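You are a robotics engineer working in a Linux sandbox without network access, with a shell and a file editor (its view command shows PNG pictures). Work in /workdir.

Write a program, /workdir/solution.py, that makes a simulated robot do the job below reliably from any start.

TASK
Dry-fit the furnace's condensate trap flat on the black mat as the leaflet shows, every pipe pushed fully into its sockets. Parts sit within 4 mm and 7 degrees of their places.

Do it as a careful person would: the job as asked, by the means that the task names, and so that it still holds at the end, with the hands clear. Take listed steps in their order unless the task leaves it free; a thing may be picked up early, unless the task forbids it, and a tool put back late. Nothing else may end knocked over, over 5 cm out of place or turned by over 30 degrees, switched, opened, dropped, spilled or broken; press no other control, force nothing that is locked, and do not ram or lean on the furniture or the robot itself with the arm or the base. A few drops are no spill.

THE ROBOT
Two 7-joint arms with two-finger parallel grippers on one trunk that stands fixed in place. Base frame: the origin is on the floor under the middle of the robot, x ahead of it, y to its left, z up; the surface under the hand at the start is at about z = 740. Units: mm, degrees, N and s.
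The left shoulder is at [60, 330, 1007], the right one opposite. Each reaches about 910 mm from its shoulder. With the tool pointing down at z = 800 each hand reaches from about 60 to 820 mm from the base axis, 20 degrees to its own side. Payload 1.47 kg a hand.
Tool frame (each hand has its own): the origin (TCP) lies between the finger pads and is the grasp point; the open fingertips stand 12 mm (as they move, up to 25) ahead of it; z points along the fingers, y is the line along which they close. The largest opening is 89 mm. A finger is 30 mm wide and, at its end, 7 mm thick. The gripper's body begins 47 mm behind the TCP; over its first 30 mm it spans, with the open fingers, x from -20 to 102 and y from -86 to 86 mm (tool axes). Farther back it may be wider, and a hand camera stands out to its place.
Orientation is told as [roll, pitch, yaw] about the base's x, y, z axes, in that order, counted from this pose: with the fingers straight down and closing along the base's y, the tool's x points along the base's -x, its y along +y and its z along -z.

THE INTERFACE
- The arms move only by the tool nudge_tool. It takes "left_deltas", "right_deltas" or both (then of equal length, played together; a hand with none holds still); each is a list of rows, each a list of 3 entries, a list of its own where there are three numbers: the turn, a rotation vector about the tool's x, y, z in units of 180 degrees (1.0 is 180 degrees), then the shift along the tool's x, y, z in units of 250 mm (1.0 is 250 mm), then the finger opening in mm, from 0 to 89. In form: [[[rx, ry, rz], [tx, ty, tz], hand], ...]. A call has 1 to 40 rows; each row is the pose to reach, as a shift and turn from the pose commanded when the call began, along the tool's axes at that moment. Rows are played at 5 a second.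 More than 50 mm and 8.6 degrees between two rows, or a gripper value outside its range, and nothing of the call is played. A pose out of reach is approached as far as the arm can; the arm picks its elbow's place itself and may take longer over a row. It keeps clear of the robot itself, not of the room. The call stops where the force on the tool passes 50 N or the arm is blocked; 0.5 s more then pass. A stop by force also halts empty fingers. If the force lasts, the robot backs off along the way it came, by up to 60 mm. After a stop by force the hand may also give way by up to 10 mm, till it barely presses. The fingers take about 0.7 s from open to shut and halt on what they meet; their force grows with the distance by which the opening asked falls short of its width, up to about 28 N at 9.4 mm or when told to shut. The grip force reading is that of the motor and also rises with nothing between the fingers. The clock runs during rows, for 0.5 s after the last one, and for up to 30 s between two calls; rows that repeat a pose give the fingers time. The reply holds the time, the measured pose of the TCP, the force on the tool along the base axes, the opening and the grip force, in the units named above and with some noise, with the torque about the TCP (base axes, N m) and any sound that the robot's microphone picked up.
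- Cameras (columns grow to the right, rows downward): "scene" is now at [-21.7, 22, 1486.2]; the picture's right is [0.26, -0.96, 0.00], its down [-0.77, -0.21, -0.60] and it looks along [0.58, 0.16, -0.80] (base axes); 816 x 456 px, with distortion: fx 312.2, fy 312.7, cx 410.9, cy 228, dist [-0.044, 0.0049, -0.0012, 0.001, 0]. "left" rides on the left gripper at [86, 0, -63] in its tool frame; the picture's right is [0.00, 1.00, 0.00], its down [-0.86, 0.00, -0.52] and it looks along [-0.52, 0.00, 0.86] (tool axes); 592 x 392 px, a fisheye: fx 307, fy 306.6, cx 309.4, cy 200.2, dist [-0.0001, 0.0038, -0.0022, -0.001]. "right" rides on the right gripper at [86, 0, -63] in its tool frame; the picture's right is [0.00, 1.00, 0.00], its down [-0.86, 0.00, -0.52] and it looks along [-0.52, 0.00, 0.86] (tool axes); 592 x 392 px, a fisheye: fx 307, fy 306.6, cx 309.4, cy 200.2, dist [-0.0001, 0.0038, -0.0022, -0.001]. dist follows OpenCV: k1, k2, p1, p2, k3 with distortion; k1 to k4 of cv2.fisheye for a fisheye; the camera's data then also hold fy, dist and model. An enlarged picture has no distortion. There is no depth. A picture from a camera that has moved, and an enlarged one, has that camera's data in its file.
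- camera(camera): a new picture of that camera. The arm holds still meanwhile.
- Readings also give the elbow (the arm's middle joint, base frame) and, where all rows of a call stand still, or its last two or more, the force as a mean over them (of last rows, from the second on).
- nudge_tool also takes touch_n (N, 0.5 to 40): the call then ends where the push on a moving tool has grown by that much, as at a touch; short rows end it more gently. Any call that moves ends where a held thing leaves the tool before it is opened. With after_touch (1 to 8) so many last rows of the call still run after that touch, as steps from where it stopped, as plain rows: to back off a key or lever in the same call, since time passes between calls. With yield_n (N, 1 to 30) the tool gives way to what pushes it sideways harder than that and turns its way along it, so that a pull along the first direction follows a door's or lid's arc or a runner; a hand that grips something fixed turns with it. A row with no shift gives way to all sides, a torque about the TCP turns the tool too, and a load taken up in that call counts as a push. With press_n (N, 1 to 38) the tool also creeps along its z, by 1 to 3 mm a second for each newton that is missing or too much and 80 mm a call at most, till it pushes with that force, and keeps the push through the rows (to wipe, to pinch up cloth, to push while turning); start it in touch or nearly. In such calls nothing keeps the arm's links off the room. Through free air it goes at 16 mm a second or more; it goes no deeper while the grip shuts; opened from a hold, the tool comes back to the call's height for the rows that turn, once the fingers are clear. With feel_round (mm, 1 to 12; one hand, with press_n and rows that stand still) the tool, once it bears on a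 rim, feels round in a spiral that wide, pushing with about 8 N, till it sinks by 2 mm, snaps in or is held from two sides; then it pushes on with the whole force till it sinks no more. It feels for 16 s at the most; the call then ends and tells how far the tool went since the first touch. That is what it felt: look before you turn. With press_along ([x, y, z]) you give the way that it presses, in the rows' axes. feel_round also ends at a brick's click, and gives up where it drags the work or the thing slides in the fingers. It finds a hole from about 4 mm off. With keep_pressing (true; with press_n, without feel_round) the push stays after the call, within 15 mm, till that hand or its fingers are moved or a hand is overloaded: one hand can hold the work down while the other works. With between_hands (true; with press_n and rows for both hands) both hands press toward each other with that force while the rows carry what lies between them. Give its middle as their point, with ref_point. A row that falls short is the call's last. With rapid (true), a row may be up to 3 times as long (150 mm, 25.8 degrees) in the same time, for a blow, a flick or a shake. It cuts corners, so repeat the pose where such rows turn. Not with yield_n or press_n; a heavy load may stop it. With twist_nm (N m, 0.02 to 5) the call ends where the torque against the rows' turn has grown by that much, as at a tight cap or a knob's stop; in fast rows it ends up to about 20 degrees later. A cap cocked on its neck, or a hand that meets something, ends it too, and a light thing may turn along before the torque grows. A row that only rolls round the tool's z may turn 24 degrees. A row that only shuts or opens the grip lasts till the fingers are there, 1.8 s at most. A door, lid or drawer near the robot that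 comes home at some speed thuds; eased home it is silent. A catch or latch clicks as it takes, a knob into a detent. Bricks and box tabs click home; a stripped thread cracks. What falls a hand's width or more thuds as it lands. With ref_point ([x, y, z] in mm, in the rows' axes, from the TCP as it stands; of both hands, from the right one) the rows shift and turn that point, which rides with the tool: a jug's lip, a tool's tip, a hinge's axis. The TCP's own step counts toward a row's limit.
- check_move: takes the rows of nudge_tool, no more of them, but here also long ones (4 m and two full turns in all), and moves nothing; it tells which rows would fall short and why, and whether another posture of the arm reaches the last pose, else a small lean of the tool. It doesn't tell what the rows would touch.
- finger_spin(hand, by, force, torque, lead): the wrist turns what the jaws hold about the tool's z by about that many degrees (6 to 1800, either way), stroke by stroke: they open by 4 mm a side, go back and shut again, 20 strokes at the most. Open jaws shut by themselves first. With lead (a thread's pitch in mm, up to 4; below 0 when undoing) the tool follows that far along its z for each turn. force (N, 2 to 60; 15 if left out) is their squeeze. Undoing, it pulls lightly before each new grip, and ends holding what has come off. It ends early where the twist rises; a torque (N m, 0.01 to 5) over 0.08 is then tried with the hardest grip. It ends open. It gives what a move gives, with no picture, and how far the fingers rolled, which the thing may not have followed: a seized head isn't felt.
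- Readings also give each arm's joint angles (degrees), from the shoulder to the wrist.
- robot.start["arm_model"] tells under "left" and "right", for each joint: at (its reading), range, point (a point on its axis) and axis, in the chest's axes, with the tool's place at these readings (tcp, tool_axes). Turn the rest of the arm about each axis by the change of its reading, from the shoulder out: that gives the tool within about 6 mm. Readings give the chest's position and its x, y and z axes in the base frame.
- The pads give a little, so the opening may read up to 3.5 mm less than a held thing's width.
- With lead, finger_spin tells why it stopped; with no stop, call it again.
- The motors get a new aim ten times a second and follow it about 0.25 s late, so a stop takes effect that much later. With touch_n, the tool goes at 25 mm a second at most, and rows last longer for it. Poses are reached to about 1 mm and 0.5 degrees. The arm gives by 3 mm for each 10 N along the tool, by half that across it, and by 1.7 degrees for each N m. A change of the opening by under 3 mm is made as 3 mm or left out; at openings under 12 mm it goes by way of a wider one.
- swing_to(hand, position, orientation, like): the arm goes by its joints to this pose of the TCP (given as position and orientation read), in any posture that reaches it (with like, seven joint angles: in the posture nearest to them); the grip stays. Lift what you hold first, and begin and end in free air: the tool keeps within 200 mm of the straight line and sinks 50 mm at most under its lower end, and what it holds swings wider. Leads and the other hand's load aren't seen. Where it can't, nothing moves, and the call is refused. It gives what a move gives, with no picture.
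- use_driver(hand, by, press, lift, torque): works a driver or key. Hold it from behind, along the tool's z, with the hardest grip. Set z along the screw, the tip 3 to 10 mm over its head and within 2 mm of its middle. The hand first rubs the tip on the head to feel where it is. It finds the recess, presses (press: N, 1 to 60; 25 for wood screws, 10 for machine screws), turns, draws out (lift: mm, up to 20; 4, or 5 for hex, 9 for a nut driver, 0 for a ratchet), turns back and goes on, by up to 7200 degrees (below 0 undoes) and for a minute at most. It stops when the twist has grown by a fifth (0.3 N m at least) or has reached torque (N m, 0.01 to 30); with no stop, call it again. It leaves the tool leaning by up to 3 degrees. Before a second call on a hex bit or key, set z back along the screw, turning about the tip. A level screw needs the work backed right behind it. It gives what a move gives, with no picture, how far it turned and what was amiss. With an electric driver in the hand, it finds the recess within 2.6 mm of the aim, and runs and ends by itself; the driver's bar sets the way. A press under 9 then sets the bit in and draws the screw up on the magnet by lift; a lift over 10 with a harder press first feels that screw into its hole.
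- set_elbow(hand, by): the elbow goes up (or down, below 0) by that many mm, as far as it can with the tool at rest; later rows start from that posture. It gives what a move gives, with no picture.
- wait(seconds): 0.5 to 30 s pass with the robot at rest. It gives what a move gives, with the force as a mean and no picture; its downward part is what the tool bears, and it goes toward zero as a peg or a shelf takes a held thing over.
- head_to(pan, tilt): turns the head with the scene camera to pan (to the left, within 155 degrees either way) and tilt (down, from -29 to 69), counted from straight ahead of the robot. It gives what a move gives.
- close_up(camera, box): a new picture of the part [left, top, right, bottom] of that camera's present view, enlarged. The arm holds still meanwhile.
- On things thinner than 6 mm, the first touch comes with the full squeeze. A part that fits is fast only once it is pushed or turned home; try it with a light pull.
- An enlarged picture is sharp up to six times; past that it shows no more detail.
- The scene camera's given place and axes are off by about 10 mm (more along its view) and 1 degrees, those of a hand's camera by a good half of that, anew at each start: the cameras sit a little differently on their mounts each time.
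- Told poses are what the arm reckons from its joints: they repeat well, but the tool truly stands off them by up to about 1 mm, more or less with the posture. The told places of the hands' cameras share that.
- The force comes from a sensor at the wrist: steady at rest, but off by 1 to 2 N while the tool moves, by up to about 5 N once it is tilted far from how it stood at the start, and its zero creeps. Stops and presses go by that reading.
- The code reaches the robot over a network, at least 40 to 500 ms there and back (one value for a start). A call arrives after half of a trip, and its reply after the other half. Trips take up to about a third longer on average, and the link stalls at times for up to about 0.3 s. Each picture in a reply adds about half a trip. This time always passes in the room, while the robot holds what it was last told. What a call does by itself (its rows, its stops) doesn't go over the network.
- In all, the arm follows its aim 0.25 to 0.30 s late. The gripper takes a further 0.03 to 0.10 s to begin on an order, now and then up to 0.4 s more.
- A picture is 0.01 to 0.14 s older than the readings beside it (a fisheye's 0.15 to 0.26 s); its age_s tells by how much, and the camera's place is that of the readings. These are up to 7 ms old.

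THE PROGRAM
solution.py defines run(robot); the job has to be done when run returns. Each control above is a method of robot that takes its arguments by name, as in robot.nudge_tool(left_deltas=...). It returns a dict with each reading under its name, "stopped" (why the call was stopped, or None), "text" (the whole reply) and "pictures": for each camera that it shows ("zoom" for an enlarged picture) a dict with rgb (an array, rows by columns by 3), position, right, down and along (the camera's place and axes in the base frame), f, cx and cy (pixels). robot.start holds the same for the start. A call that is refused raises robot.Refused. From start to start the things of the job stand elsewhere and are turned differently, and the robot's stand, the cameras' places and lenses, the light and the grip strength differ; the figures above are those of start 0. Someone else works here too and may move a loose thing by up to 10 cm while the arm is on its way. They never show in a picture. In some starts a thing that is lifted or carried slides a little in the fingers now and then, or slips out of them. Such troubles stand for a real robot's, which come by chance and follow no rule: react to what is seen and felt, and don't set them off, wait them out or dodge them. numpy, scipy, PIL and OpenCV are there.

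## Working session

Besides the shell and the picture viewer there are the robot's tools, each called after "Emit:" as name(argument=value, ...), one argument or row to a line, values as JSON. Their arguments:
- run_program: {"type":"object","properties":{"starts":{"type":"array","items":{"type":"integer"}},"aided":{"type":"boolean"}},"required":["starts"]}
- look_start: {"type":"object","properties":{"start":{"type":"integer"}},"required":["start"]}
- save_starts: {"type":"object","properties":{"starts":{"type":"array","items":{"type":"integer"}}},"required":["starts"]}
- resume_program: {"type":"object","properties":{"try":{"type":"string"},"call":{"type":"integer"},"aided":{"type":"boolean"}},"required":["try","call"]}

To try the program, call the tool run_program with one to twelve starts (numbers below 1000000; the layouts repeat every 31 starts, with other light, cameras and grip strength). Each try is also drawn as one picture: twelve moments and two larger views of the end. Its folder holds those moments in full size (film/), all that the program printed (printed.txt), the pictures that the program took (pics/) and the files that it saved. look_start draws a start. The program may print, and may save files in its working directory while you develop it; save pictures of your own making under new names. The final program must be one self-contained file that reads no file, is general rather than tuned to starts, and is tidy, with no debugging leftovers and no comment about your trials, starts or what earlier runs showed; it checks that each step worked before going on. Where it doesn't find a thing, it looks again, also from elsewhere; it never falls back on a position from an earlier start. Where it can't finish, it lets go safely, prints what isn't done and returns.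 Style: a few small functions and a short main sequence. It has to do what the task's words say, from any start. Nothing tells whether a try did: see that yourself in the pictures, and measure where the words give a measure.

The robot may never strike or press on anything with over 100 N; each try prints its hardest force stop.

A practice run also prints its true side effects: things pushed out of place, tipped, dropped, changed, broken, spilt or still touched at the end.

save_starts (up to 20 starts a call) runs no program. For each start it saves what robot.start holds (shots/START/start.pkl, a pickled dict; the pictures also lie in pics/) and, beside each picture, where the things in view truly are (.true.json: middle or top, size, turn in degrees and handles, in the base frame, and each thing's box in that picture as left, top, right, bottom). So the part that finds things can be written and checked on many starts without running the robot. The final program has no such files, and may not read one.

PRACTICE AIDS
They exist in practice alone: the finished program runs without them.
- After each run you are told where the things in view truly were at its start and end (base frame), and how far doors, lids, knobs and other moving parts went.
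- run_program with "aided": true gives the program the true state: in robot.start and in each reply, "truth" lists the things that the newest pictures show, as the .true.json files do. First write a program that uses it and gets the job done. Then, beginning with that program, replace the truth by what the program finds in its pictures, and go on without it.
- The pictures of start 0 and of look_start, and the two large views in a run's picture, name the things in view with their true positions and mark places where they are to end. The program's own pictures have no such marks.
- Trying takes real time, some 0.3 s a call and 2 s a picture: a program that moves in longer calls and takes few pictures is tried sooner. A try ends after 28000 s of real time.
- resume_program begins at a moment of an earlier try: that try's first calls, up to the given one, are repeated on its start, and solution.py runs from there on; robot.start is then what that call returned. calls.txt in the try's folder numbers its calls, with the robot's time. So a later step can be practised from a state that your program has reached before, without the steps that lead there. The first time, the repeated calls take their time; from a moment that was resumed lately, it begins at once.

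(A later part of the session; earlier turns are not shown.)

Emit:
run_program(
  starts=[2,4,10,14],
  aided=true,
)

```text
start 2: the program ran to its end; ended at 1109 s after 440 calls; force stops 0; side effects: none; picture: runs/025_start2/film.png
truly, at the start (base frame, mm): grey trap tee middle [514.0, -33.0, 757.0], turned -14.0 degrees; long drain pipe middle [459.0, 397.0, 753.0], turned -84.0 degrees; trap elbow middle [474.0, -154.0, 757.0], turned -118.0 degrees; short drain pipe middle [608.0, 244.0, 753.0], turned -105.0 degrees; trap elbow middle [606.0, -473.0, 757.0], turned 42.0 degrees; medium drain pipe middle [442.0, 347.0, 753.0], turned -87.0 degrees; white trap tee middle [606.0, -161.0, 757.0], turned -180.0 degrees; medium drain pipe middle [510.0, 154.0, 753.0], turned -104.0 degrees; short drain pipe middle [503.0, 238.0, 753.0], turned -99.0 degrees; hose barb middle [583.0, -387.0, 757.0], turned -56.0 degrees; short drain pipe middle [670.0, 354.0, 753.0], turned -98.0 degrees; cleanout cap middle [589.0, -308.0, 757.0], turned -104.0 degrees; short drain pipe middle [749.0, 222.0, 753.0], turned 7.0 degrees; threaded adapter middle [516.0, -255.0, 757.0], turned -94.0 degrees
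truly, at the end (base frame, mm): grey trap tee middle [514.0, -33.0, 757.0], turned -14.0 degrees; long drain pipe middle [459.0, 397.0, 753.0], turned -84.0 degrees; trap elbow middle [474.0, -154.0, 757.0], turned -118.0 degrees; short drain pipe middle [608.0, 244.0, 753.0], turned -105.0 degrees; trap elbow middle [510.0, -252.0, 757.0], turned 40.0 degrees; medium drain pipe middle [442.0, 347.0, 753.0], turned -87.0 degrees; white trap tee middle [624.0, -124.0, 757.0], turned -139.0 degrees; medium drain pipe middle [510.0, 154.0, 753.0], turned -104.0 degrees; short drain pipe middle [503.0, 238.0, 753.0], turned -99.0 degrees; hose barb middle [548.0, -297.0, 757.0], turned -162.0 degrees; short drain pipe middle [670.0, 354.0, 753.0], turned -98.0 degrees; cleanout cap middle [596.0, 40.0, 752.0], turned 46.0 degrees; short drain pipe middle [749.0, 222.0, 753.0], turned 7.0 degrees; threaded adapter middle [448.0, -396.0, 757.0], turned 43.0 degrees

start 4: the program ran to its end; ended at 1670 s after 750 calls; force stops 0; side effects: none; picture: runs/025_start4/film.png
truly, at the start (base frame, mm): grey trap tee middle [737.0, -203.0, 757.0], turned 149.0 degrees; long drain pipe middle [412.0, 459.0, 753.0], turned -93.0 degrees; trap elbow middle [694.0, -33.0, 757.0], turned -100.0 degrees; short drain pipe middle [574.0, 338.0, 753.0], turned -97.0 degrees; trap elbow middle [525.0, -138.0, 757.0], turned 97.0 degrees; medium drain pipe middle [492.0, 402.0, 753.0], turned -103.0 degrees; white trap tee middle [593.0, 101.0, 757.0], turned 74.0 degrees; medium drain pipe middle [571.0, 263.0, 753.0], turned -63.0 degrees; short drain pipe middle [610.0, 394.0, 753.0], turned -108.0 degrees; hose barb middle [442.0, -297.0, 757.0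], turned -108.0 degrees; short drain pipe middle [708.0, 481.0, 753.0], turned -108.0 degrees; cleanout cap middle [612.0, -159.0, 757.0], turned -89.0 degrees; short drain pipe middle [662.0, 311.0, 753.0], turned 12.0 degrees; threaded adapter middle [522.0, -209.0, 757.0], turned -118.0 degrees
truly, at the end (base frame, mm): grey trap tee middle [737.0, -203.0, 757.0], turned 149.0 degrees; long drain pipe middle [412.0, 459.0, 753.0], turned -93.0 degrees; trap elbow middle [637.0, -264.0, 761.0], turned -137.0 degrees; short drain pipe middle [574.0, 338.0, 753.0], turned -97.0 degrees; trap elbow middle [526.0, -138.0, 757.0], turned 98.0 degrees; medium drain pipe middle [492.0, 402.0, 753.0], turned -103.0 degrees; white trap tee middle [590.0, 164.0, 757.0], turned 139.0 degrees; medium drain pipe middle [571.0, 263.0, 753.0], turned -63.0 degrees; short drain pipe middle [610.0, 394.0, 753.0], turned -108.0 degrees; hose barb middle [480.0, -128.0, 756.0], turned -39.0 degrees; short drain pipe middle [708.0, 481.0, 753.0], turned -108.0 degrees; cleanout cap middle [569.0, -344.0, 752.0], turned 101.0 degrees; short drain pipe middle [662.0, 311.0, 753.0], turned 12.0 degrees; threaded adapter middle [522.0, -288.0, 757.0], turned -178.0 degrees

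start 10: the program ran to its end; ended at 200 s after 66 calls; force stops 0; side effects: none; picture: runs/025_start10/film.png
truly, at the start (base frame, mm): grey trap tee middle [391.0, -100.0, 757.0], turned -76.0 degrees; long drain pipe middle [504.0, 359.0, 753.0], turned -77.0 degrees; trap elbow middle [583.0, -227.0, 757.0], turned -15.0 degrees; short drain pipe middle [606.0, 67.0, 753.0], turned -88.0 degrees; trap elbow middle [446.0, -244.0, 757.0], turned -146.0 degrees; medium drain pipe middle [404.0, 236.0, 753.0], turned -89.0 degrees; white trap tee middle [495.0, -65.0, 757.0], turned 77.0 degrees; medium drain pipe middle [435.0, 91.0, 753.0], turned -92.0 degrees; short drain pipe middle [607.0, 259.0, 753.0], turned -55.0 degrees; hose barb middle [454.0, -393.0, 757.0], turned -89.0 degrees; short drain pipe middle [508.0, 203.0, 753.0], turned -118.0 degrees; cleanout cap middle [639.0, -296.0, 757.0], turned -68.0 degrees; short drain pipe middle [643.0, 178.0, 753.0], turned 2.0 degrees; threaded adapter middle [740.0, -388.0, 757.0], turned -112.0 degrees
truly, at the end (base frame, mm):

start 14: the program ran to its end; ended at 769 s after 329 calls; force stops 0; side effects: none; picture: runs/025_start14/film.png
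truly, at the start (base frame, mm): grey trap tee middle [587.0, 56.0, 757.0], turned -96.0 degrees; long drain pipe middle [417.0, 380.0, 753.0], turned -93.0 degrees; trap elbow middle [478.0, 83.0, 757.0], turned 140.0 degrees; short drain pipe middle [499.0, 165.0, 753.0], turned -104.0 degrees; trap elbow middle [602.0, -146.0, 757.0], turned 103.0 degrees; medium drain pipe middle [422.0, 298.0, 753.0], turned -91.0 degrees; white trap tee middle [594.0, -28.0, 757.0], turned 114.0 degrees; medium drain pipe middle [360.0, 233.0, 753.0], turned -112.0 degrees; short drain pipe middle [558.0, 273.0, 753.0], turned -79.0 degrees; hose barb middle [449.0, -328.0, 757.0], turned -54.0 degrees; short drain pipe middle [609.0, 411.0, 753.0], turned -89.0 degrees; cleanout cap middle [526.0, -162.0, 757.0], turned -54.0 degrees; short drain pipe middle [614.0, 173.0, 753.0], turned 7.0 degrees; threaded adapter middle [539.0, -260.0, 757.0], turned -91.0 degrees
truly, at the end (base frame, mm): grey trap tee middle [587.0, 56.0, 757.0], turned -96.0 degrees; long drain pipe middle [417.0, 380.0, 753.0], turned -93.0 degrees; trap elbow middle [474.0, -282.0, 757.0], turned -135.0 degrees; short drain pipe middle [499.0, 165.0, 753.0], turned -104.0 degrees; trap elbow middle [602.0, -146.0, 757.0], turned 103.0 degrees; medium drain pipe middle [422.0, 298.0, 753.0], turned -91.0 degrees; white trap tee middle [525.0, -57.0, 757.0], turned 111.0 degrees; medium drain pipe middle [360.0, 233.0, 753.0], turned -112.0 degrees; short drain pipe middle [558.0, 273.0, 753.0], turned -79.0 degrees; hose barb middle [532.0, -259.0, 756.0], turned -146.0 degrees; short drain pipe middle [609.0, 411.0, 753.0], turned -89.0 degrees; cleanout cap middle [633.0, -287.0, 752.0], turned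 171.0 degrees; short drain pipe middle [614.0, 173.0, 753.0], turned 7.0 degrees; threaded adapter middle [392.0, -364.0, 757.0], turned -158.0 degrees; leaflet middle [856.0, 47.0, 873.0], turned -96.0 degrees
```

```bash
cd /workdir; for k in 2 4 10 14; do echo "== $k"; grep "DROP\|RIGHTED\|MISSING\|EXP\|Error\|BRUSH\|UNCOVER" runs/025_start$k/log.txt | cut -c1-150 | awk '/BRUSH/{b++;next} /UNCOVER/{u++;next} {print} END{print b" brushes",u" uncovers"}' | head -30; done; tail -12 runs/025_start10/log.txt | cut -c1-200; grep -h " confirm" runs/025_*/log.txt | grep -v TROUBLE | cut -c1-130 | awk 'NR%3==0' | head -24
```

```text
== 2
[53 t174] DROP barb w 33 lean 0.0 v 116 at 29 tilt 70 z 756.0 off [-24.5  15. ] [('barb', 20, np.float64(0.99))]
[57 t184] EXP trouble the cap has moved
[94 t280] DROP cap w 33 lean 0.0 v 123 at -116 tilt 90 z 757.0 off [ 20.5 -28. ] [('cap', 0, np.float64(0.89))]
[106 t302] DROP adapter w 33 lean 0.0 v 135 at 58 tilt 90 z 757.0 off [28.5 -5. ] [('adapter', 0, np.float64(0.99))]
[118 t328] DROP cap w 33 lean 0.0 v 110 at -0 tilt 0 z 752.0 off [ -1.5 -10. ] []
[139 t372] RIGHTED 20
[149 t389] DROP barb w 33 lean 20.0 v 76 at -63 tilt 0 z 764.0 off [ 10.5 -41. ] []
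[164 t415] DROP elbow w 33 lean 0.0 v 74 at 43 tilt 0 z 757.0 off [ 2.5 -2. ] [('elbow', 0, np.float64(1.0))]
[164 t415] MISSING cap
[177 t448] DROP white tee w 52.6 lean 0.0 v 105 at -33 tilt 1 z 757.0 off [26.5  6. ] [('white tee', 0, np.float64(0.99))]
[177 t448] MISSING cap
[193 t483] DROP adapter w 33 lean 0.0 v 133 at -109 tilt 90 z 757.0 off [-29.5 -26. ] [('adapter', 0, np.float64(0.99))]
[195 t489] EXP trouble no way to move the barb
[295 t755] MISSING cap
[295 t755] MISSING cap
[308 t783] EXP trouble the right hand met something on its way down
[407 t1046] MISSING cap
[438 t1104] RIGHTED 0
20 brushes 6 uncovers
== 4
[56 t161] DROP barb w 33 lean 0.0 v 60 at -137 tilt 70 z 756.0 off [ 32.5 -58. ] [('barb', 20, np.float64(0.94))]
[68 t181] DROP cap w 33 lean 0.0 v 90 at -123 tilt 0 z 752.0 off [61.5 -4. ] []
[68 t181] MISSING cap
[81 t203] DROP adapter w 33 lean 0.0 v 140 at -58 tilt 90 z 757.0 off [-31.5 -20. ] [('adapter', 0, np.float64(0.99))]
[81 t203] MISSING cap
[81 t203] EXP trouble no way to move the barb
[188 t444] EXP trouble the right hand was stopped: stopped in row 10 (right hand): the held thing left the tool; the commanded pose is now the measure
[327 t742] MISSING cap
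[332 t750] EXP trouble the white tee has moved
[468 t1043] MISSING cap
[481 t1068] DROP adapter w 33 lean 0.0 v 73 at 143 tilt 90 z 757.0 off [ 14.5 -38. ] [('adapter', 0, np.float64(0.96))]
[481 t1068] EXP trouble no way to move the barb
[616 t1369] MISSING cap
[616 t1369] MISSING cap
[616 t1369] EXP trouble no way to move the barb
[750 t1670] MISSING cap
    part=bring(cell,part,[part.pose]);log('RIGHTED',examine(cell,cell.hands[1],part,0).pitch)
70 brushes 15 uncovers
== 10
[52 t170] DROP barb w 33 lean 0.0 v 50 at 8 tilt 70 z 756.0 off [ 0.5 -1. ] [('barb', 20, np.float64(0.94))]
ValueError: min() iterable argument is empty
 brushes  uncovers
== 14
[52 t159] DROP barb w 33 lean 0.0 v 48 at 142 tilt 90 z 757.0 off [-12. -21.] [('barb', 0, np.float64(1.0))]
[67 t185] DROP cap w 33 lean 0.0 v 97 at 52 tilt 0 z 752.0 off [45. 50.] []
[67 t185] MISSING cap
[80 t207] DROP adapter w 33 lean 0.0 v 111 at -35 tilt 90 z 757.0 off [  9. -17.] [('adapter', 0, np.float64(0.99))]
[80 t207] MISSING cap
[92 t233] DROP barb w 33 lean 0.0 v 111 at -39 tilt 70 z 756.0 off [ 8. 19.] [('barb', 20, np.float64(0.99))]
[105 t258] DROP elbow w 33 lean 0.0 v 138 at 55 tilt 0 z 757.0 off [44. 28.] [('elbow', 0, np.float64(1.0))]
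[105 t258] MISSING cap
[119 t279] DROP white tee w 52.6 lean 0.0 v 48 at 92 tilt 1 z 757.0 off [ 5. 13.] [('white tee', 0, np.float64(0.99))]
[119 t279] MISSING cap
[131 t300] DROP adapter w 33 lean 0.0 v 99 at -83 tilt 90 z 757.0 off [-8.  6.] [('adapter', 0, np.float64(0.99))]
[131 t300] EXP trouble no way to move the barb
[224 t524] MISSING cap
[224 t524] MISSING cap
[224 t524] EXP trouble no way to move the barb
[329 t769] MISSING cap
    part=bring(cell,part,[part.pose]);log('RIGHTED',examine(cell,cell.hands[1],part,0).pitch)
21 brushes 6 uncovers
[40 t136] survey edge 327.5 14 parts [array([ 1. ,  3.4, -1.5, -0.3, -0.6,  0.3]), array([-0.6, -2.1,  4.6, -0.7,  0.3,  0.4])]
[42 t153]  examine r barb [ 453.3 -381.1  271.1]  s0.92 err[-0.5 -0.1  0.1] z757.0 tilt90
[44 t156]   confirm r barb lean 0 slant 37 d [0.1 0.2 0. ] s0.94 m168 p0 err[-0.5 -0.1  0.1] z757.0 tilt90
[52 t170] DROP barb w 33 lean 0.0 v 50 at 8 tilt 70 z 756.0 off [ 0.5 -1. ] [('barb', 20, np.float64(0.94))]
[54 t174]  examine r cap [ 636.9 -297.2  201.3]  s0.95 err[ -2.1  -1.2 179.3] z757.0 tilt91
[56 t180]   confirm r cap lean 0 slant 38 d [ 1.  -0.2  1. ] s0.91 m124 p0 err[ -2.1  -1.2 179.3] z757.0 tilt91
[66 t200] Traceback (most recent call last):
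  File "solution.py", line 1541, in run
    t=min(T,key=lambda t:np.hypot(*(t['centre'][:2]-goal[:2])))
ValueError: min() iterable argument is empty

[66 t200] END
[44 t146]   confirm r barb lean 0 slant 35 d [ 0.4 -0.5  0.1] s0.95 m182 p0 err[-0.4 -0.7 -0.3] z757.0 tilt90
[84 t220]   confirm r barb lean 0 slant 35 d [ 0.1 -0.5  0.2] s0.88 m140 p0 err[ 14.3   8.3 -89.9] z757.0 tilt90
[123 t287]   confirm r adapter lean 0 slant 35 d [ 0.   0.3 -0.1] s0.92 m168 p0 err[13.7 -3.2 90. ] z757.0 tilt90
[84 t261]   confirm r cap lean 0 slant 36 d [0.2 0.1 0. ] s1.00 m166 p0 err[   0.6    1.2 -179.9] z757.0 tilt90
[122 t344]   confirm r barb lean 0 slant 34 d [-0.6 -0.1  0.3] s1.00 m184 p20 err[-9.9  5.4 62.8] z756.0 tilt70
[168 t430]   confirm r white tee lean 0 slant 36 d [-0.7  0.7  0.2] s1.00 m312 p0 err[0.8 0.5 0.3] z757.0 tilt0
[412 t1058]   confirm r barb lean 0 slant 33 d [-0.3  0.3  0.4] s0.97 m150 p20 err[-14.3   7.   84.9] z756.0 tilt70
[60 t169]   confirm r cap lean 0 slant 35 d [ 0.3  0.2 -0.1] s1.00 m166 p0 err[-0.5  0.5  0.3] z757.0 tilt91
[332 t750]   confirm l white tee lean 0 slant 39 d [ 0.1  2.9 -1.7] s0.01 m-530 p0 err[ -6.4 -67.1 -64.9] z757.0 tilt1
```

```bash
cd /workdir && ls && wc -l p_*.py
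```

```text
__pycache__
build.sh
exp.py
lib0.py
old
p_arm.py
p_dev.py
p_geom.py
p_job.py
p_plan.py
p_vision.py
pics
runs
shots
solution.py
start0
tmp
  142 p_arm.py
  107 p_dev.py
  150 p_geom.py
  599 p_job.py
  246 p_plan.py
  272 p_vision.py
 1516 total
```

```bash
cd /workdir && cat p_geom.py
```

```text
"""Dry-fit the condensate trap on the mat, in the order of the leaflet's steps.

Every part is first laid on the mat in front of its socket and measured there. One hand then
slides it in to the stop while the other backs the trap, and a picture tells whether it sits.
Lengths are in mm and angles in degrees. A pose on the mat is an array (x, y, yaw).
"""
from collections import namedtuple
from contextlib import suppress
from dataclasses import dataclass, replace
from functools import cache
from itertools import islice, product

import cv2
import numpy as np
from scipy.ndimage import distance_transform_edt, gaussian_filter1d, map_coordinates
from scipy.optimize import least_squares
from scipy.spatial.transform import Rotation

MAT_Z = 740.0
PIPE_R, FITTING_R = 13.0, 16.6
AXIS_Z = MAT_Z + FITTING_R
SOCKET_DEPTH = 19.0


# ---------------------------------------------------------------- geometry

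def wrap(angle):
    return (angle + 180) % 360 - 180


def unit(angle):
    return np.array([np.cos(np.radians(angle)), np.sin(np.radians(angle))])


def bearing(vector):
    return np.degrees(np.arctan2(vector[1], vector[0]))


def turn(axes, angles):
    return Rotation.from_euler(axes, angles, degrees=True).as_matrix()


def frame(position, axes=np.eye(3)):
    pose = np.eye(4)
    pose[:3, :3], pose[:3, 3] = axes, position
    return pose


def transform(pose, points):
    """Points given relative to a pose on the mat, in the base frame; heights are kept."""
    points = np.array(points, float)
    points[..., :2] = pose[:2] + points[..., :2] @ np.array([unit(pose[2]), unit(pose[2] + 90)])
    return points


def compose(pose, local):
    return transform(pose, local) + (0, 0, pose[2])


def invert(pose):
    return compose(np.array([0, 0, -pose[2]]), (-pose[0], -pose[1], 0))


# ---------------------------------------------------------------- the parts

def ring(centre, direction, radius):
    angles = np.linspace(0, 2 * np.pi, 40, endpoint=False)
    across = np.outer(np.cos(angles), unit(direction + 90))
    return np.c_[np.array(centre) + radius * across, radius * np.sin(angles)]


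def tube(direction, *stations):
    """A convex body of revolution, from (distance along its axis, radius) pairs."""
    return np.vstack([ring(at * unit(direction), direction, radius) for at, radius in stations])


def barrel(direction, start, end, radius=FITTING_R):
    return tube(direction, (start, radius), (end, radius))


# pieces: convex bodies about the axis; twin: the turn after which it looks the same;
# grips, for carrying: (x, y, direction in which the fingers close, width);
# handle: how far ahead of its origin the part is gripped while it is pushed home;
# pitches: the angles, front end down, at which it can come to rest
Kind = namedtuple("Kind", "pieces radius colour twin grips handle pitches", defaults=[(0,)])


def pipe(length, colour):
    spots = sorted({0, length / 2 - 20, 20 - length / 2}, key=abs)
    return Kind([barrel(0, -length / 2, length / 2, PIPE_R)], PIPE_R, colour, 180,
                [(x, 0, 90, 26) for x in spots] + [(0, 0, 0, length)] * (length < 70), -12)


def tee(colour):
    return Kind([barrel(90, -36, 36), barrel(0, 0, 36)], FITTING_R, colour, 360,
                [(9.7, 0, 0, 52.6), (0, 0, 90, 72)], -36)


def elbow():
    bend = [ring(10 - 10 * unit(a), a + 90, 16) for a in range(0, 91, 15)]
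    bend = np.vstack(bend + [ring((17, 0), 0, 16), ring((0, 17), 90, 16)])
    return Kind([bend, barrel(0, 17, 36), barrel(90, 17, 36)], FITTING_R, "white", 360,
                [(35, 0, 90, 33), (0, 35, 0, 33)], 35)


def end_fitting(pieces, colour, pitches=(0,)):
    """A cap, adapter or barb: its mouth is at x = -12."""
    length = max(piece[:, 0].max() for piece in pieces) + 12
    return Kind(pieces, FITTING_R, colour, 360, [(0, 0, 90, 33), (length / 2 - 12, 0, 0, length)], 0, pitches)


KINDS = {
    "grey tee": tee("grey"),
    "white tee": tee("white"),
    "elbow": elbow(),
    "long pipe": pipe(130, "red"),
    "medium pipe": pipe(90, "blue"),
    "short pipe": pipe(60, "white"),
    "cap": end_fitting([tube(0, (-12, FITTING_R), (9.3, FITTING_R), (12, 13.5))], "white"),
    "adapter": end_fitting([barrel(0, -12, 15.5), barrel(0, 15, 33, 12.8)], "white"),
    "barb": end_fitting([barrel(0, -12, 12), tube(0, (11, 8), (30, 8), (36, 7))], "orange", (0, 20)),
}


@cache
def resting(kind, pitch):
    """The pieces of a part that rests at this pitch, and the height of its origin."""
    pieces = [piece @ turn("y", pitch).T for piece in KINDS[kind].pieces]
    return pieces, MAT_Z - np.vstack(pieces)[:, 2].min()


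@dataclass(eq=False)
class Part:
    kind: str
    pose: np.ndarray
    fitted: bool = False
    pitch: int = 0
    support: float = 0.0
    merit: float = 0.0

    def height(self):
        return AXIS_Z if self.fitted else resting(self.kind, self.pitch)[1]

    def pieces(self):
        return [transform(self.pose, piece) + (0, 0, self.height()) for piece in resting(self.kind, self.pitch)[0]]

    def at(self, pose):
        return Part(self.kind, np.array(pose, float), self.fitted, self.pitch)
```

```bash
cd /workdir && cat p_vision.py
```

```text
# ---------------------------------------------------------------- seeing

class View:
    """A picture of a hand camera, with the camera's pose corrected by a mounting error."""

    def __init__(self, picture, mounting=np.zeros(6)):
        self.picture = picture
        self.rgb = cv2.GaussianBlur(picture["rgb"].astype(np.float32), (0, 0), 0.6)
        self.light = 0.5 * (self.rgb.max(axis=2) + self.rgb.mean(axis=2))
        self.mount(mounting)

    def mount(self, error):
        told = np.column_stack([self.picture[key] for key in ("right", "down", "along")])
        self.eye = self.picture["position"] + told @ error[:3]
        self.axes = told @ Rotation.from_rotvec(error[3:], degrees=True).as_matrix()

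    def pixels(self, xy, z):
        ray = (np.concatenate([xy, np.full_like(xy[..., :1], z)], -1) - self.eye) @ self.axes
        radial = np.hypot(ray[..., 0], ray[..., 1]) + 1e-9
        angle = np.arctan2(radial, ray[..., 2])
        scale = angle * np.polyval([*self.picture["dist"][3::-1], 1], angle ** 2) / radial
        return (self.picture["cx"] + self.picture["f"] * scale * ray[..., 0],
                self.picture["cy"] + self.picture["fy"] * scale * ray[..., 1])

    def sample(self, image, xy, z=AXIS_Z):
        col, row = self.pixels(xy, z)
        return cv2.remap(image, col.astype(np.float32), row.astype(np.float32), cv2.INTER_LINEAR)

    def shows(self, xy, z=AXIS_Z):
        """Whether points lie in the picture, clear of its dark corners and the open fingers."""
        col, row = self.pixels(xy, z)
        rows, cols = self.light.shape
        aside, below = np.abs(col - self.picture["cx"]), row - self.picture["cy"]
        fingers = (below > 45) & (aside > 92) & (aside < 135 + below) | (below > 150)
        return ((col > 3) & (col < cols - 4) & (row > 3) & (row < rows - 4)
                & (np.hypot(aside, below) < 300) & ~fingers)

    def flatten(self, points, z=AXIS_Z):
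        """Where the rays through the points meet the level z."""
        scale = (z - self.eye[2]) / (points[..., 2:] - self.eye[2])
        return self.eye[:2] + (points[..., :2] - self.eye[:2]) * scale

    def slant(self, xy):
        return np.degrees(np.arctan2(np.linalg.norm(xy - self.eye[:2], axis=-1), self.eye[2] - AXIS_Z))

    def holds(self, part, slant):
        """Whether the picture shows the whole part, from no more than this slant."""
        return self.slant(part.pose[:2]) < slant and self.shows(self.flatten(np.vstack(part.pieces()))).all()


def hull(view, piece):
    """The corners of a convex piece's outline, and the outward normal of each side."""
    flat = view.flatten(piece)
    order = cv2.convexHull(flat.astype(np.float32), returnPoints=False)[:, 0]
    corners = flat[order]
    sides = np.roll(corners, -1, 0) - corners
    lengths = np.linalg.norm(sides, axis=1) + 1e-9
    return corners, sides[:, ::-1] * (1, -1) / lengths[:, None], lengths


def outline(view, parts, others=()):
    """Points, 2 mm apart, and normals of the parts' joint outline where it shows against the mat."""
    own = [hull(view, piece) for part in parts for piece in part.pieces()]
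    hulls = own + [hull(view, piece) for part in others for piece in part.pieces()]
    points, normals, source = [], [], []
    for index, (corners, side_normals, lengths) in enumerate(own):
        ends = np.r_[0, np.cumsum(lengths)]
        along = np.arange(1, ends[-1], 2.0)
        closed = np.vstack([corners, corners[:1]])
        points.append(np.column_stack([np.interp(along, ends, axis) for axis in closed.T]))
        normals.append(side_normals[np.searchsorted(ends, along) - 1])
        source.append(np.full(len(along), index))
    points, normals, source = map(np.concatenate, (points, normals, source))
    probes = points + 1.5 * normals
    keep = view.shows(probes)
    for index, (corners, side_normals, _) in enumerate(hulls):
        outside = (probes @ side_normals.T - np.sum(corners * side_normals, 1)).max(axis=1) > 0
        keep &= outside | (source == index)
    return points[keep], normals[keep]


def edges(view, points, normals, reach):
    """The offset along each normal to the nearest clear drop in brightness, and its contrast."""
    offsets = np.arange(-reach - 1, reach + 1.01, 0.25)
    profile = view.sample(view.light, points[:, None] + offsets[:, None] * normals[:, None])
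    drop = -gaussian_filter1d(profile, 1.5, axis=1, order=1) * 4
    merit = np.sqrt(np.maximum(drop, 0)) * np.exp(-0.35 * (offsets / reach) ** 2)
    peaks = (drop[:, 1:-1] >= drop[:, :-2]) & (drop[:, 1:-1] > drop[:, 2:])
    best = 1 + np.argmax(merit[:, 1:-1] * peaks, axis=1)
    before, at, after = (drop[np.arange(len(best)), best + k] for k in (-1, 0, 1))
    shift = np.clip(0.5 * (before - after) / np.minimum(before - 2 * at + after, -1e-6), -0.5, 0.5)
    pixel = np.linalg.norm(np.r_[points.mean(0), AXIS_Z] - view.eye) / view.picture["f"]
    contrast = at * peaks.any(axis=1) * pixel / np.median(profile[:, -1] + 5)
    return offsets[best] + 0.25 * shift, contrast


Fit = namedtuple("Fit", "motion support length")


def fit(view, parts, others=(), wide=False):
    """The motion on the mat that lays the parts' outline, as one body, on the picture's edges.

    support is the share of the outline that then lies on an edge, length how much of it shows.
    """
    motion = np.zeros(3)
    for reach in (12,) * wide + (8, 5, 3, 2, 1.5):
        points, normals = outline(view, [part.at(compose(motion, part.pose)) for part in parts], others)
        if len(points) < 20:
            return Fit(motion, 0.0, 0.0)
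        offsets, contrast = edges(view, points, normals, reach)
        centre = points.mean(0)
        arm = points - centre
        design = np.c_[normals, (arm[:, 0] * normals[:, 1] - arm[:, 1] * normals[:, 0]) / 30, np.ones(len(arm))]
        step = np.zeros(4)
        for scale in (reach, reach / 2, reach / 4, reach / 4):
            weight = np.clip(contrast / 0.1, 0, 1) / (1 + ((offsets - design @ step) / scale) ** 2)
            step = np.linalg.solve(design.T * weight @ design + np.diag([0.2, 0.2, 0.2, 8]),
                                   design.T * weight @ offsets)
        about_centre = compose(np.r_[centre + step[:2], np.degrees(step[2] / 30)], np.r_[-centre, 0])
        motion = compose(about_centre, motion)
    on_edge = (np.abs(offsets - design @ step) < 1.0) & (contrast > 0.03)
    return Fit(motion, on_edge.mean(), 2.0 * len(points))


def colour_of(view, part):
    """The colour of a part's top at its middle, where the pipes have their bands."""
    def top(x, y):
        spots = transform(part.pose, [(x + dx, y + dy, 0) for dx in (-2, 0, 2) for dy in (-3, 0, 3)])
        spots[:, 2] = part.height() + KINDS[part.kind].radius
        return np.median(view.sample(view.rgb, view.flatten(spots)[None])[0], axis=0)

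    around = part.pose[:2] + np.array([r * unit(a) for r in (50, 65) for a in range(0, 360, 10)])
    mat = view.sample(view.rgb, around[None])[0][view.shows(around)]
    red, green, blue = top(*((4, 4) if part.kind == "elbow" else (0, 0))) / np.percentile(mat, 40, axis=0)
    if blue > 1.5 * red:
        return "blue"
    if red > 1.6 * blue:
        return "orange" if green > 1.3 * blue else "red"
    return "white" if green > 3.0 else "grey"


def footprint(pieces, origin, shape, cell):
    """The pieces seen from straight above, on a grid whose rows run along x."""
    image = np.zeros(shape, np.uint8)
    for piece in pieces:
        corners = np.round((piece[:, 1::-1] - origin[::-1]) / cell * 8).astype(np.int32)
        cv2.fillConvexPoly(image, cv2.convexHull(corners), 1, shift=3)
    return image


def grid(origin, shape, cell):
    return origin + cell * np.stack(np.indices(shape), -1)


def top_view(view, cell=2.5):
    """A grid on the mat under the camera, and how clearly each cell is lighter than the mat."""
    half = int(1.1 * (view.eye[2] - AXIS_Z) / cell)
    xy = grid(view.eye[:2] - half * cell, (2 * half, 2 * half), cell)
    shown = view.shows(xy)
    light = view.sample(view.light, xy)
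    level = np.percentile(light[shown], 30)
    mat = np.where(shown, np.minimum(light, 1.5 * level), level) * 100 / level
    mat = cv2.medianBlur(mat.astype(np.uint8), 45) * level / 100
    return xy, (np.clip((light / mat - 1.1) / 0.25, 0, 1) * shown).astype(np.float32)


def matches(top, pieces, yaws, cell=2.5):
    """Rough poses at which a shape lies on what is lighter than the mat."""
    xy, lighter = top
    half = int((np.linalg.norm(np.vstack(pieces)[:, :2], axis=1).max() + 12) / cell)
    scores = []
    for yaw in yaws:
        turned = [transform(np.array([0, 0, yaw]), piece) for piece in pieces]
        body = footprint(turned, np.full(2, -half * cell), (2 * half + 1,) * 2, cell)
        away = distance_transform_edt(1 - body) * cell
        border = (away > 2) & (away < 9)
        scores.append(cv2.filter2D(lighter, -1, body / body.sum() - border / border.sum()))
    best, which = np.max(scores, axis=0), np.argmax(scores, axis=0)
    peaks = np.argwhere((best > 0.36) & (best == cv2.dilate(best, np.ones((11, 11)))))
    return [np.r_[xy[row, col], yaws[which[row, col]]] for row, col in peaks]


def overlap(first, second):
    if np.linalg.norm(first.pose[:2] - second.pose[:2]) > 130:
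        return False
    origin = first.pose[:2] - 80
    one, other = (footprint(part.pieces(), origin, (80, 80), 2) for part in (first, second))
    return np.sum(one & other) * 4 > 160


def disjoint(parts, taken=()):
    """Those of the parts, best first, that lie neither on a better one nor on a taken one."""
    chosen = []
    for part in sorted(parts, key=lambda part: -part.merit):
        if not any(overlap(part, other) for other in [*taken, *chosen]):
            chosen.append(part)
    return chosen


def refine(view, part, others=(), wide=False):
    """The part laid on the picture's edges; its merit is the outline on an edge less twice the rest."""
    def placed(guess):
        motion, support, length = fit(view, [guess], others, wide)
        return replace(guess, pose=compose(motion, guess.pose), support=support, merit=length * (3 * support - 2) + 30)

    pitches = (0,) if part.fitted else KINDS[part.kind].pitches
    return max((placed(replace(part, pitch=pitch)) for pitch in pitches), key=lambda part: part.merit)


def detect(view, known=()):
    """The loose parts that a picture shows whole."""
    top, found = top_view(view), []
    for name, kind in KINDS.items():
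        for pose in (pose for pitch in kind.pitches
                     for pose in matches(top, resting(name, pitch)[0], np.arange(0, kind.twin, 15))):
            if view.slant(pose[:2]) > 39 or not disjoint([Part(name, pose)], known):
                continue
            for flip in {"cap": (0, 45, 90, 135), "adapter": (0, 180)}.get(name, (0,)):
                part = refine(view, Part(name, pose + (0, 0, flip)), known)
                if part.support > 0.62 and view.holds(part, 37) and colour_of(view, part) == kind.colour:
                    found.append(part)
    return disjoint(found)


def strays(view, parts):
    """The middles of the light patches, about the size of a part, that none of these parts accounts for."""
    xy, lighter = top_view(view)
    outlines = [view.flatten(piece) for part in parts for piece in part.pieces()]
    known = cv2.dilate(footprint(outlines, xy[0, 0], lighter.shape, 2.5), np.ones((5, 5)))
    patches = cv2.morphologyEx(np.uint8((lighter > 0.5) & (known == 0)), cv2.MORPH_OPEN, np.ones((5, 5)))
    _, _, sizes, middles = cv2.connectedComponentsWithStats(patches)
    spots = xy[0, 0] + 2.5 * middles[(sizes[:, -1] > 60) & (sizes[:, -1] < 700), ::-1]
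    return list(spots[view.slant(spots) < 35])


def faces_open_end(view, cap):
    """Whether the cap's end toward the camera is its mouth: a bore is lit below and dark above."""
    end = 12 * np.sign((view.eye[:2] - cap.pose[:2]) @ unit(cap.pose[2]))

    def brightness(heights):
        spots = transform(cap.pose, [(end, y, AXIS_Z + z) for y in (-4, 0, 4) for z in heights])
        return np.median(view.sample(view.light, view.flatten(spots)[None]))

    return brightness((-10, -8, -6)) > brightness((2, 4, 6))


def calibrate(views):
    """The camera's mounting error that makes the views agree on where the parts are."""
    seen = [(view, part) for view in views for part in detect(view) if part.support > 0.85]
    rays = [(np.r_[part.pose[:2], part.height()] - view.eye) @ view.axes for view, part in seen]
    kinds = np.array([part.kind for _, part in seen])
    alike = np.triu(kinds[:, None] == kinds, 1)

    def offsets(error):
        for view in views:
            view.mount(error)
        spots = np.array([view.flatten(view.eye + view.axes @ ray, part.height())
                          for (view, part), ray in zip(seen, rays)]).reshape(-1, 2)
        return spots[:, None] - spots

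    def misfit(error, pairs, scale):
        apart = offsets(error)[pairs].ravel()
        return np.r_[apart / (1 + (apart / scale) ** 2) ** 0.25, 0.6 * error / (5, 5, 8, 0.5, 0.5, 0.5)]

    error = np.zeros(6)
    for gate, scale in ((45, 3), (12, 1), (3, 0.7)):
        pairs = alike & (np.linalg.norm(offsets(error), axis=2) < gate)
        error = least_squares(misfit, error, args=(pairs, scale)).x
    offsets(error)
    return error
```

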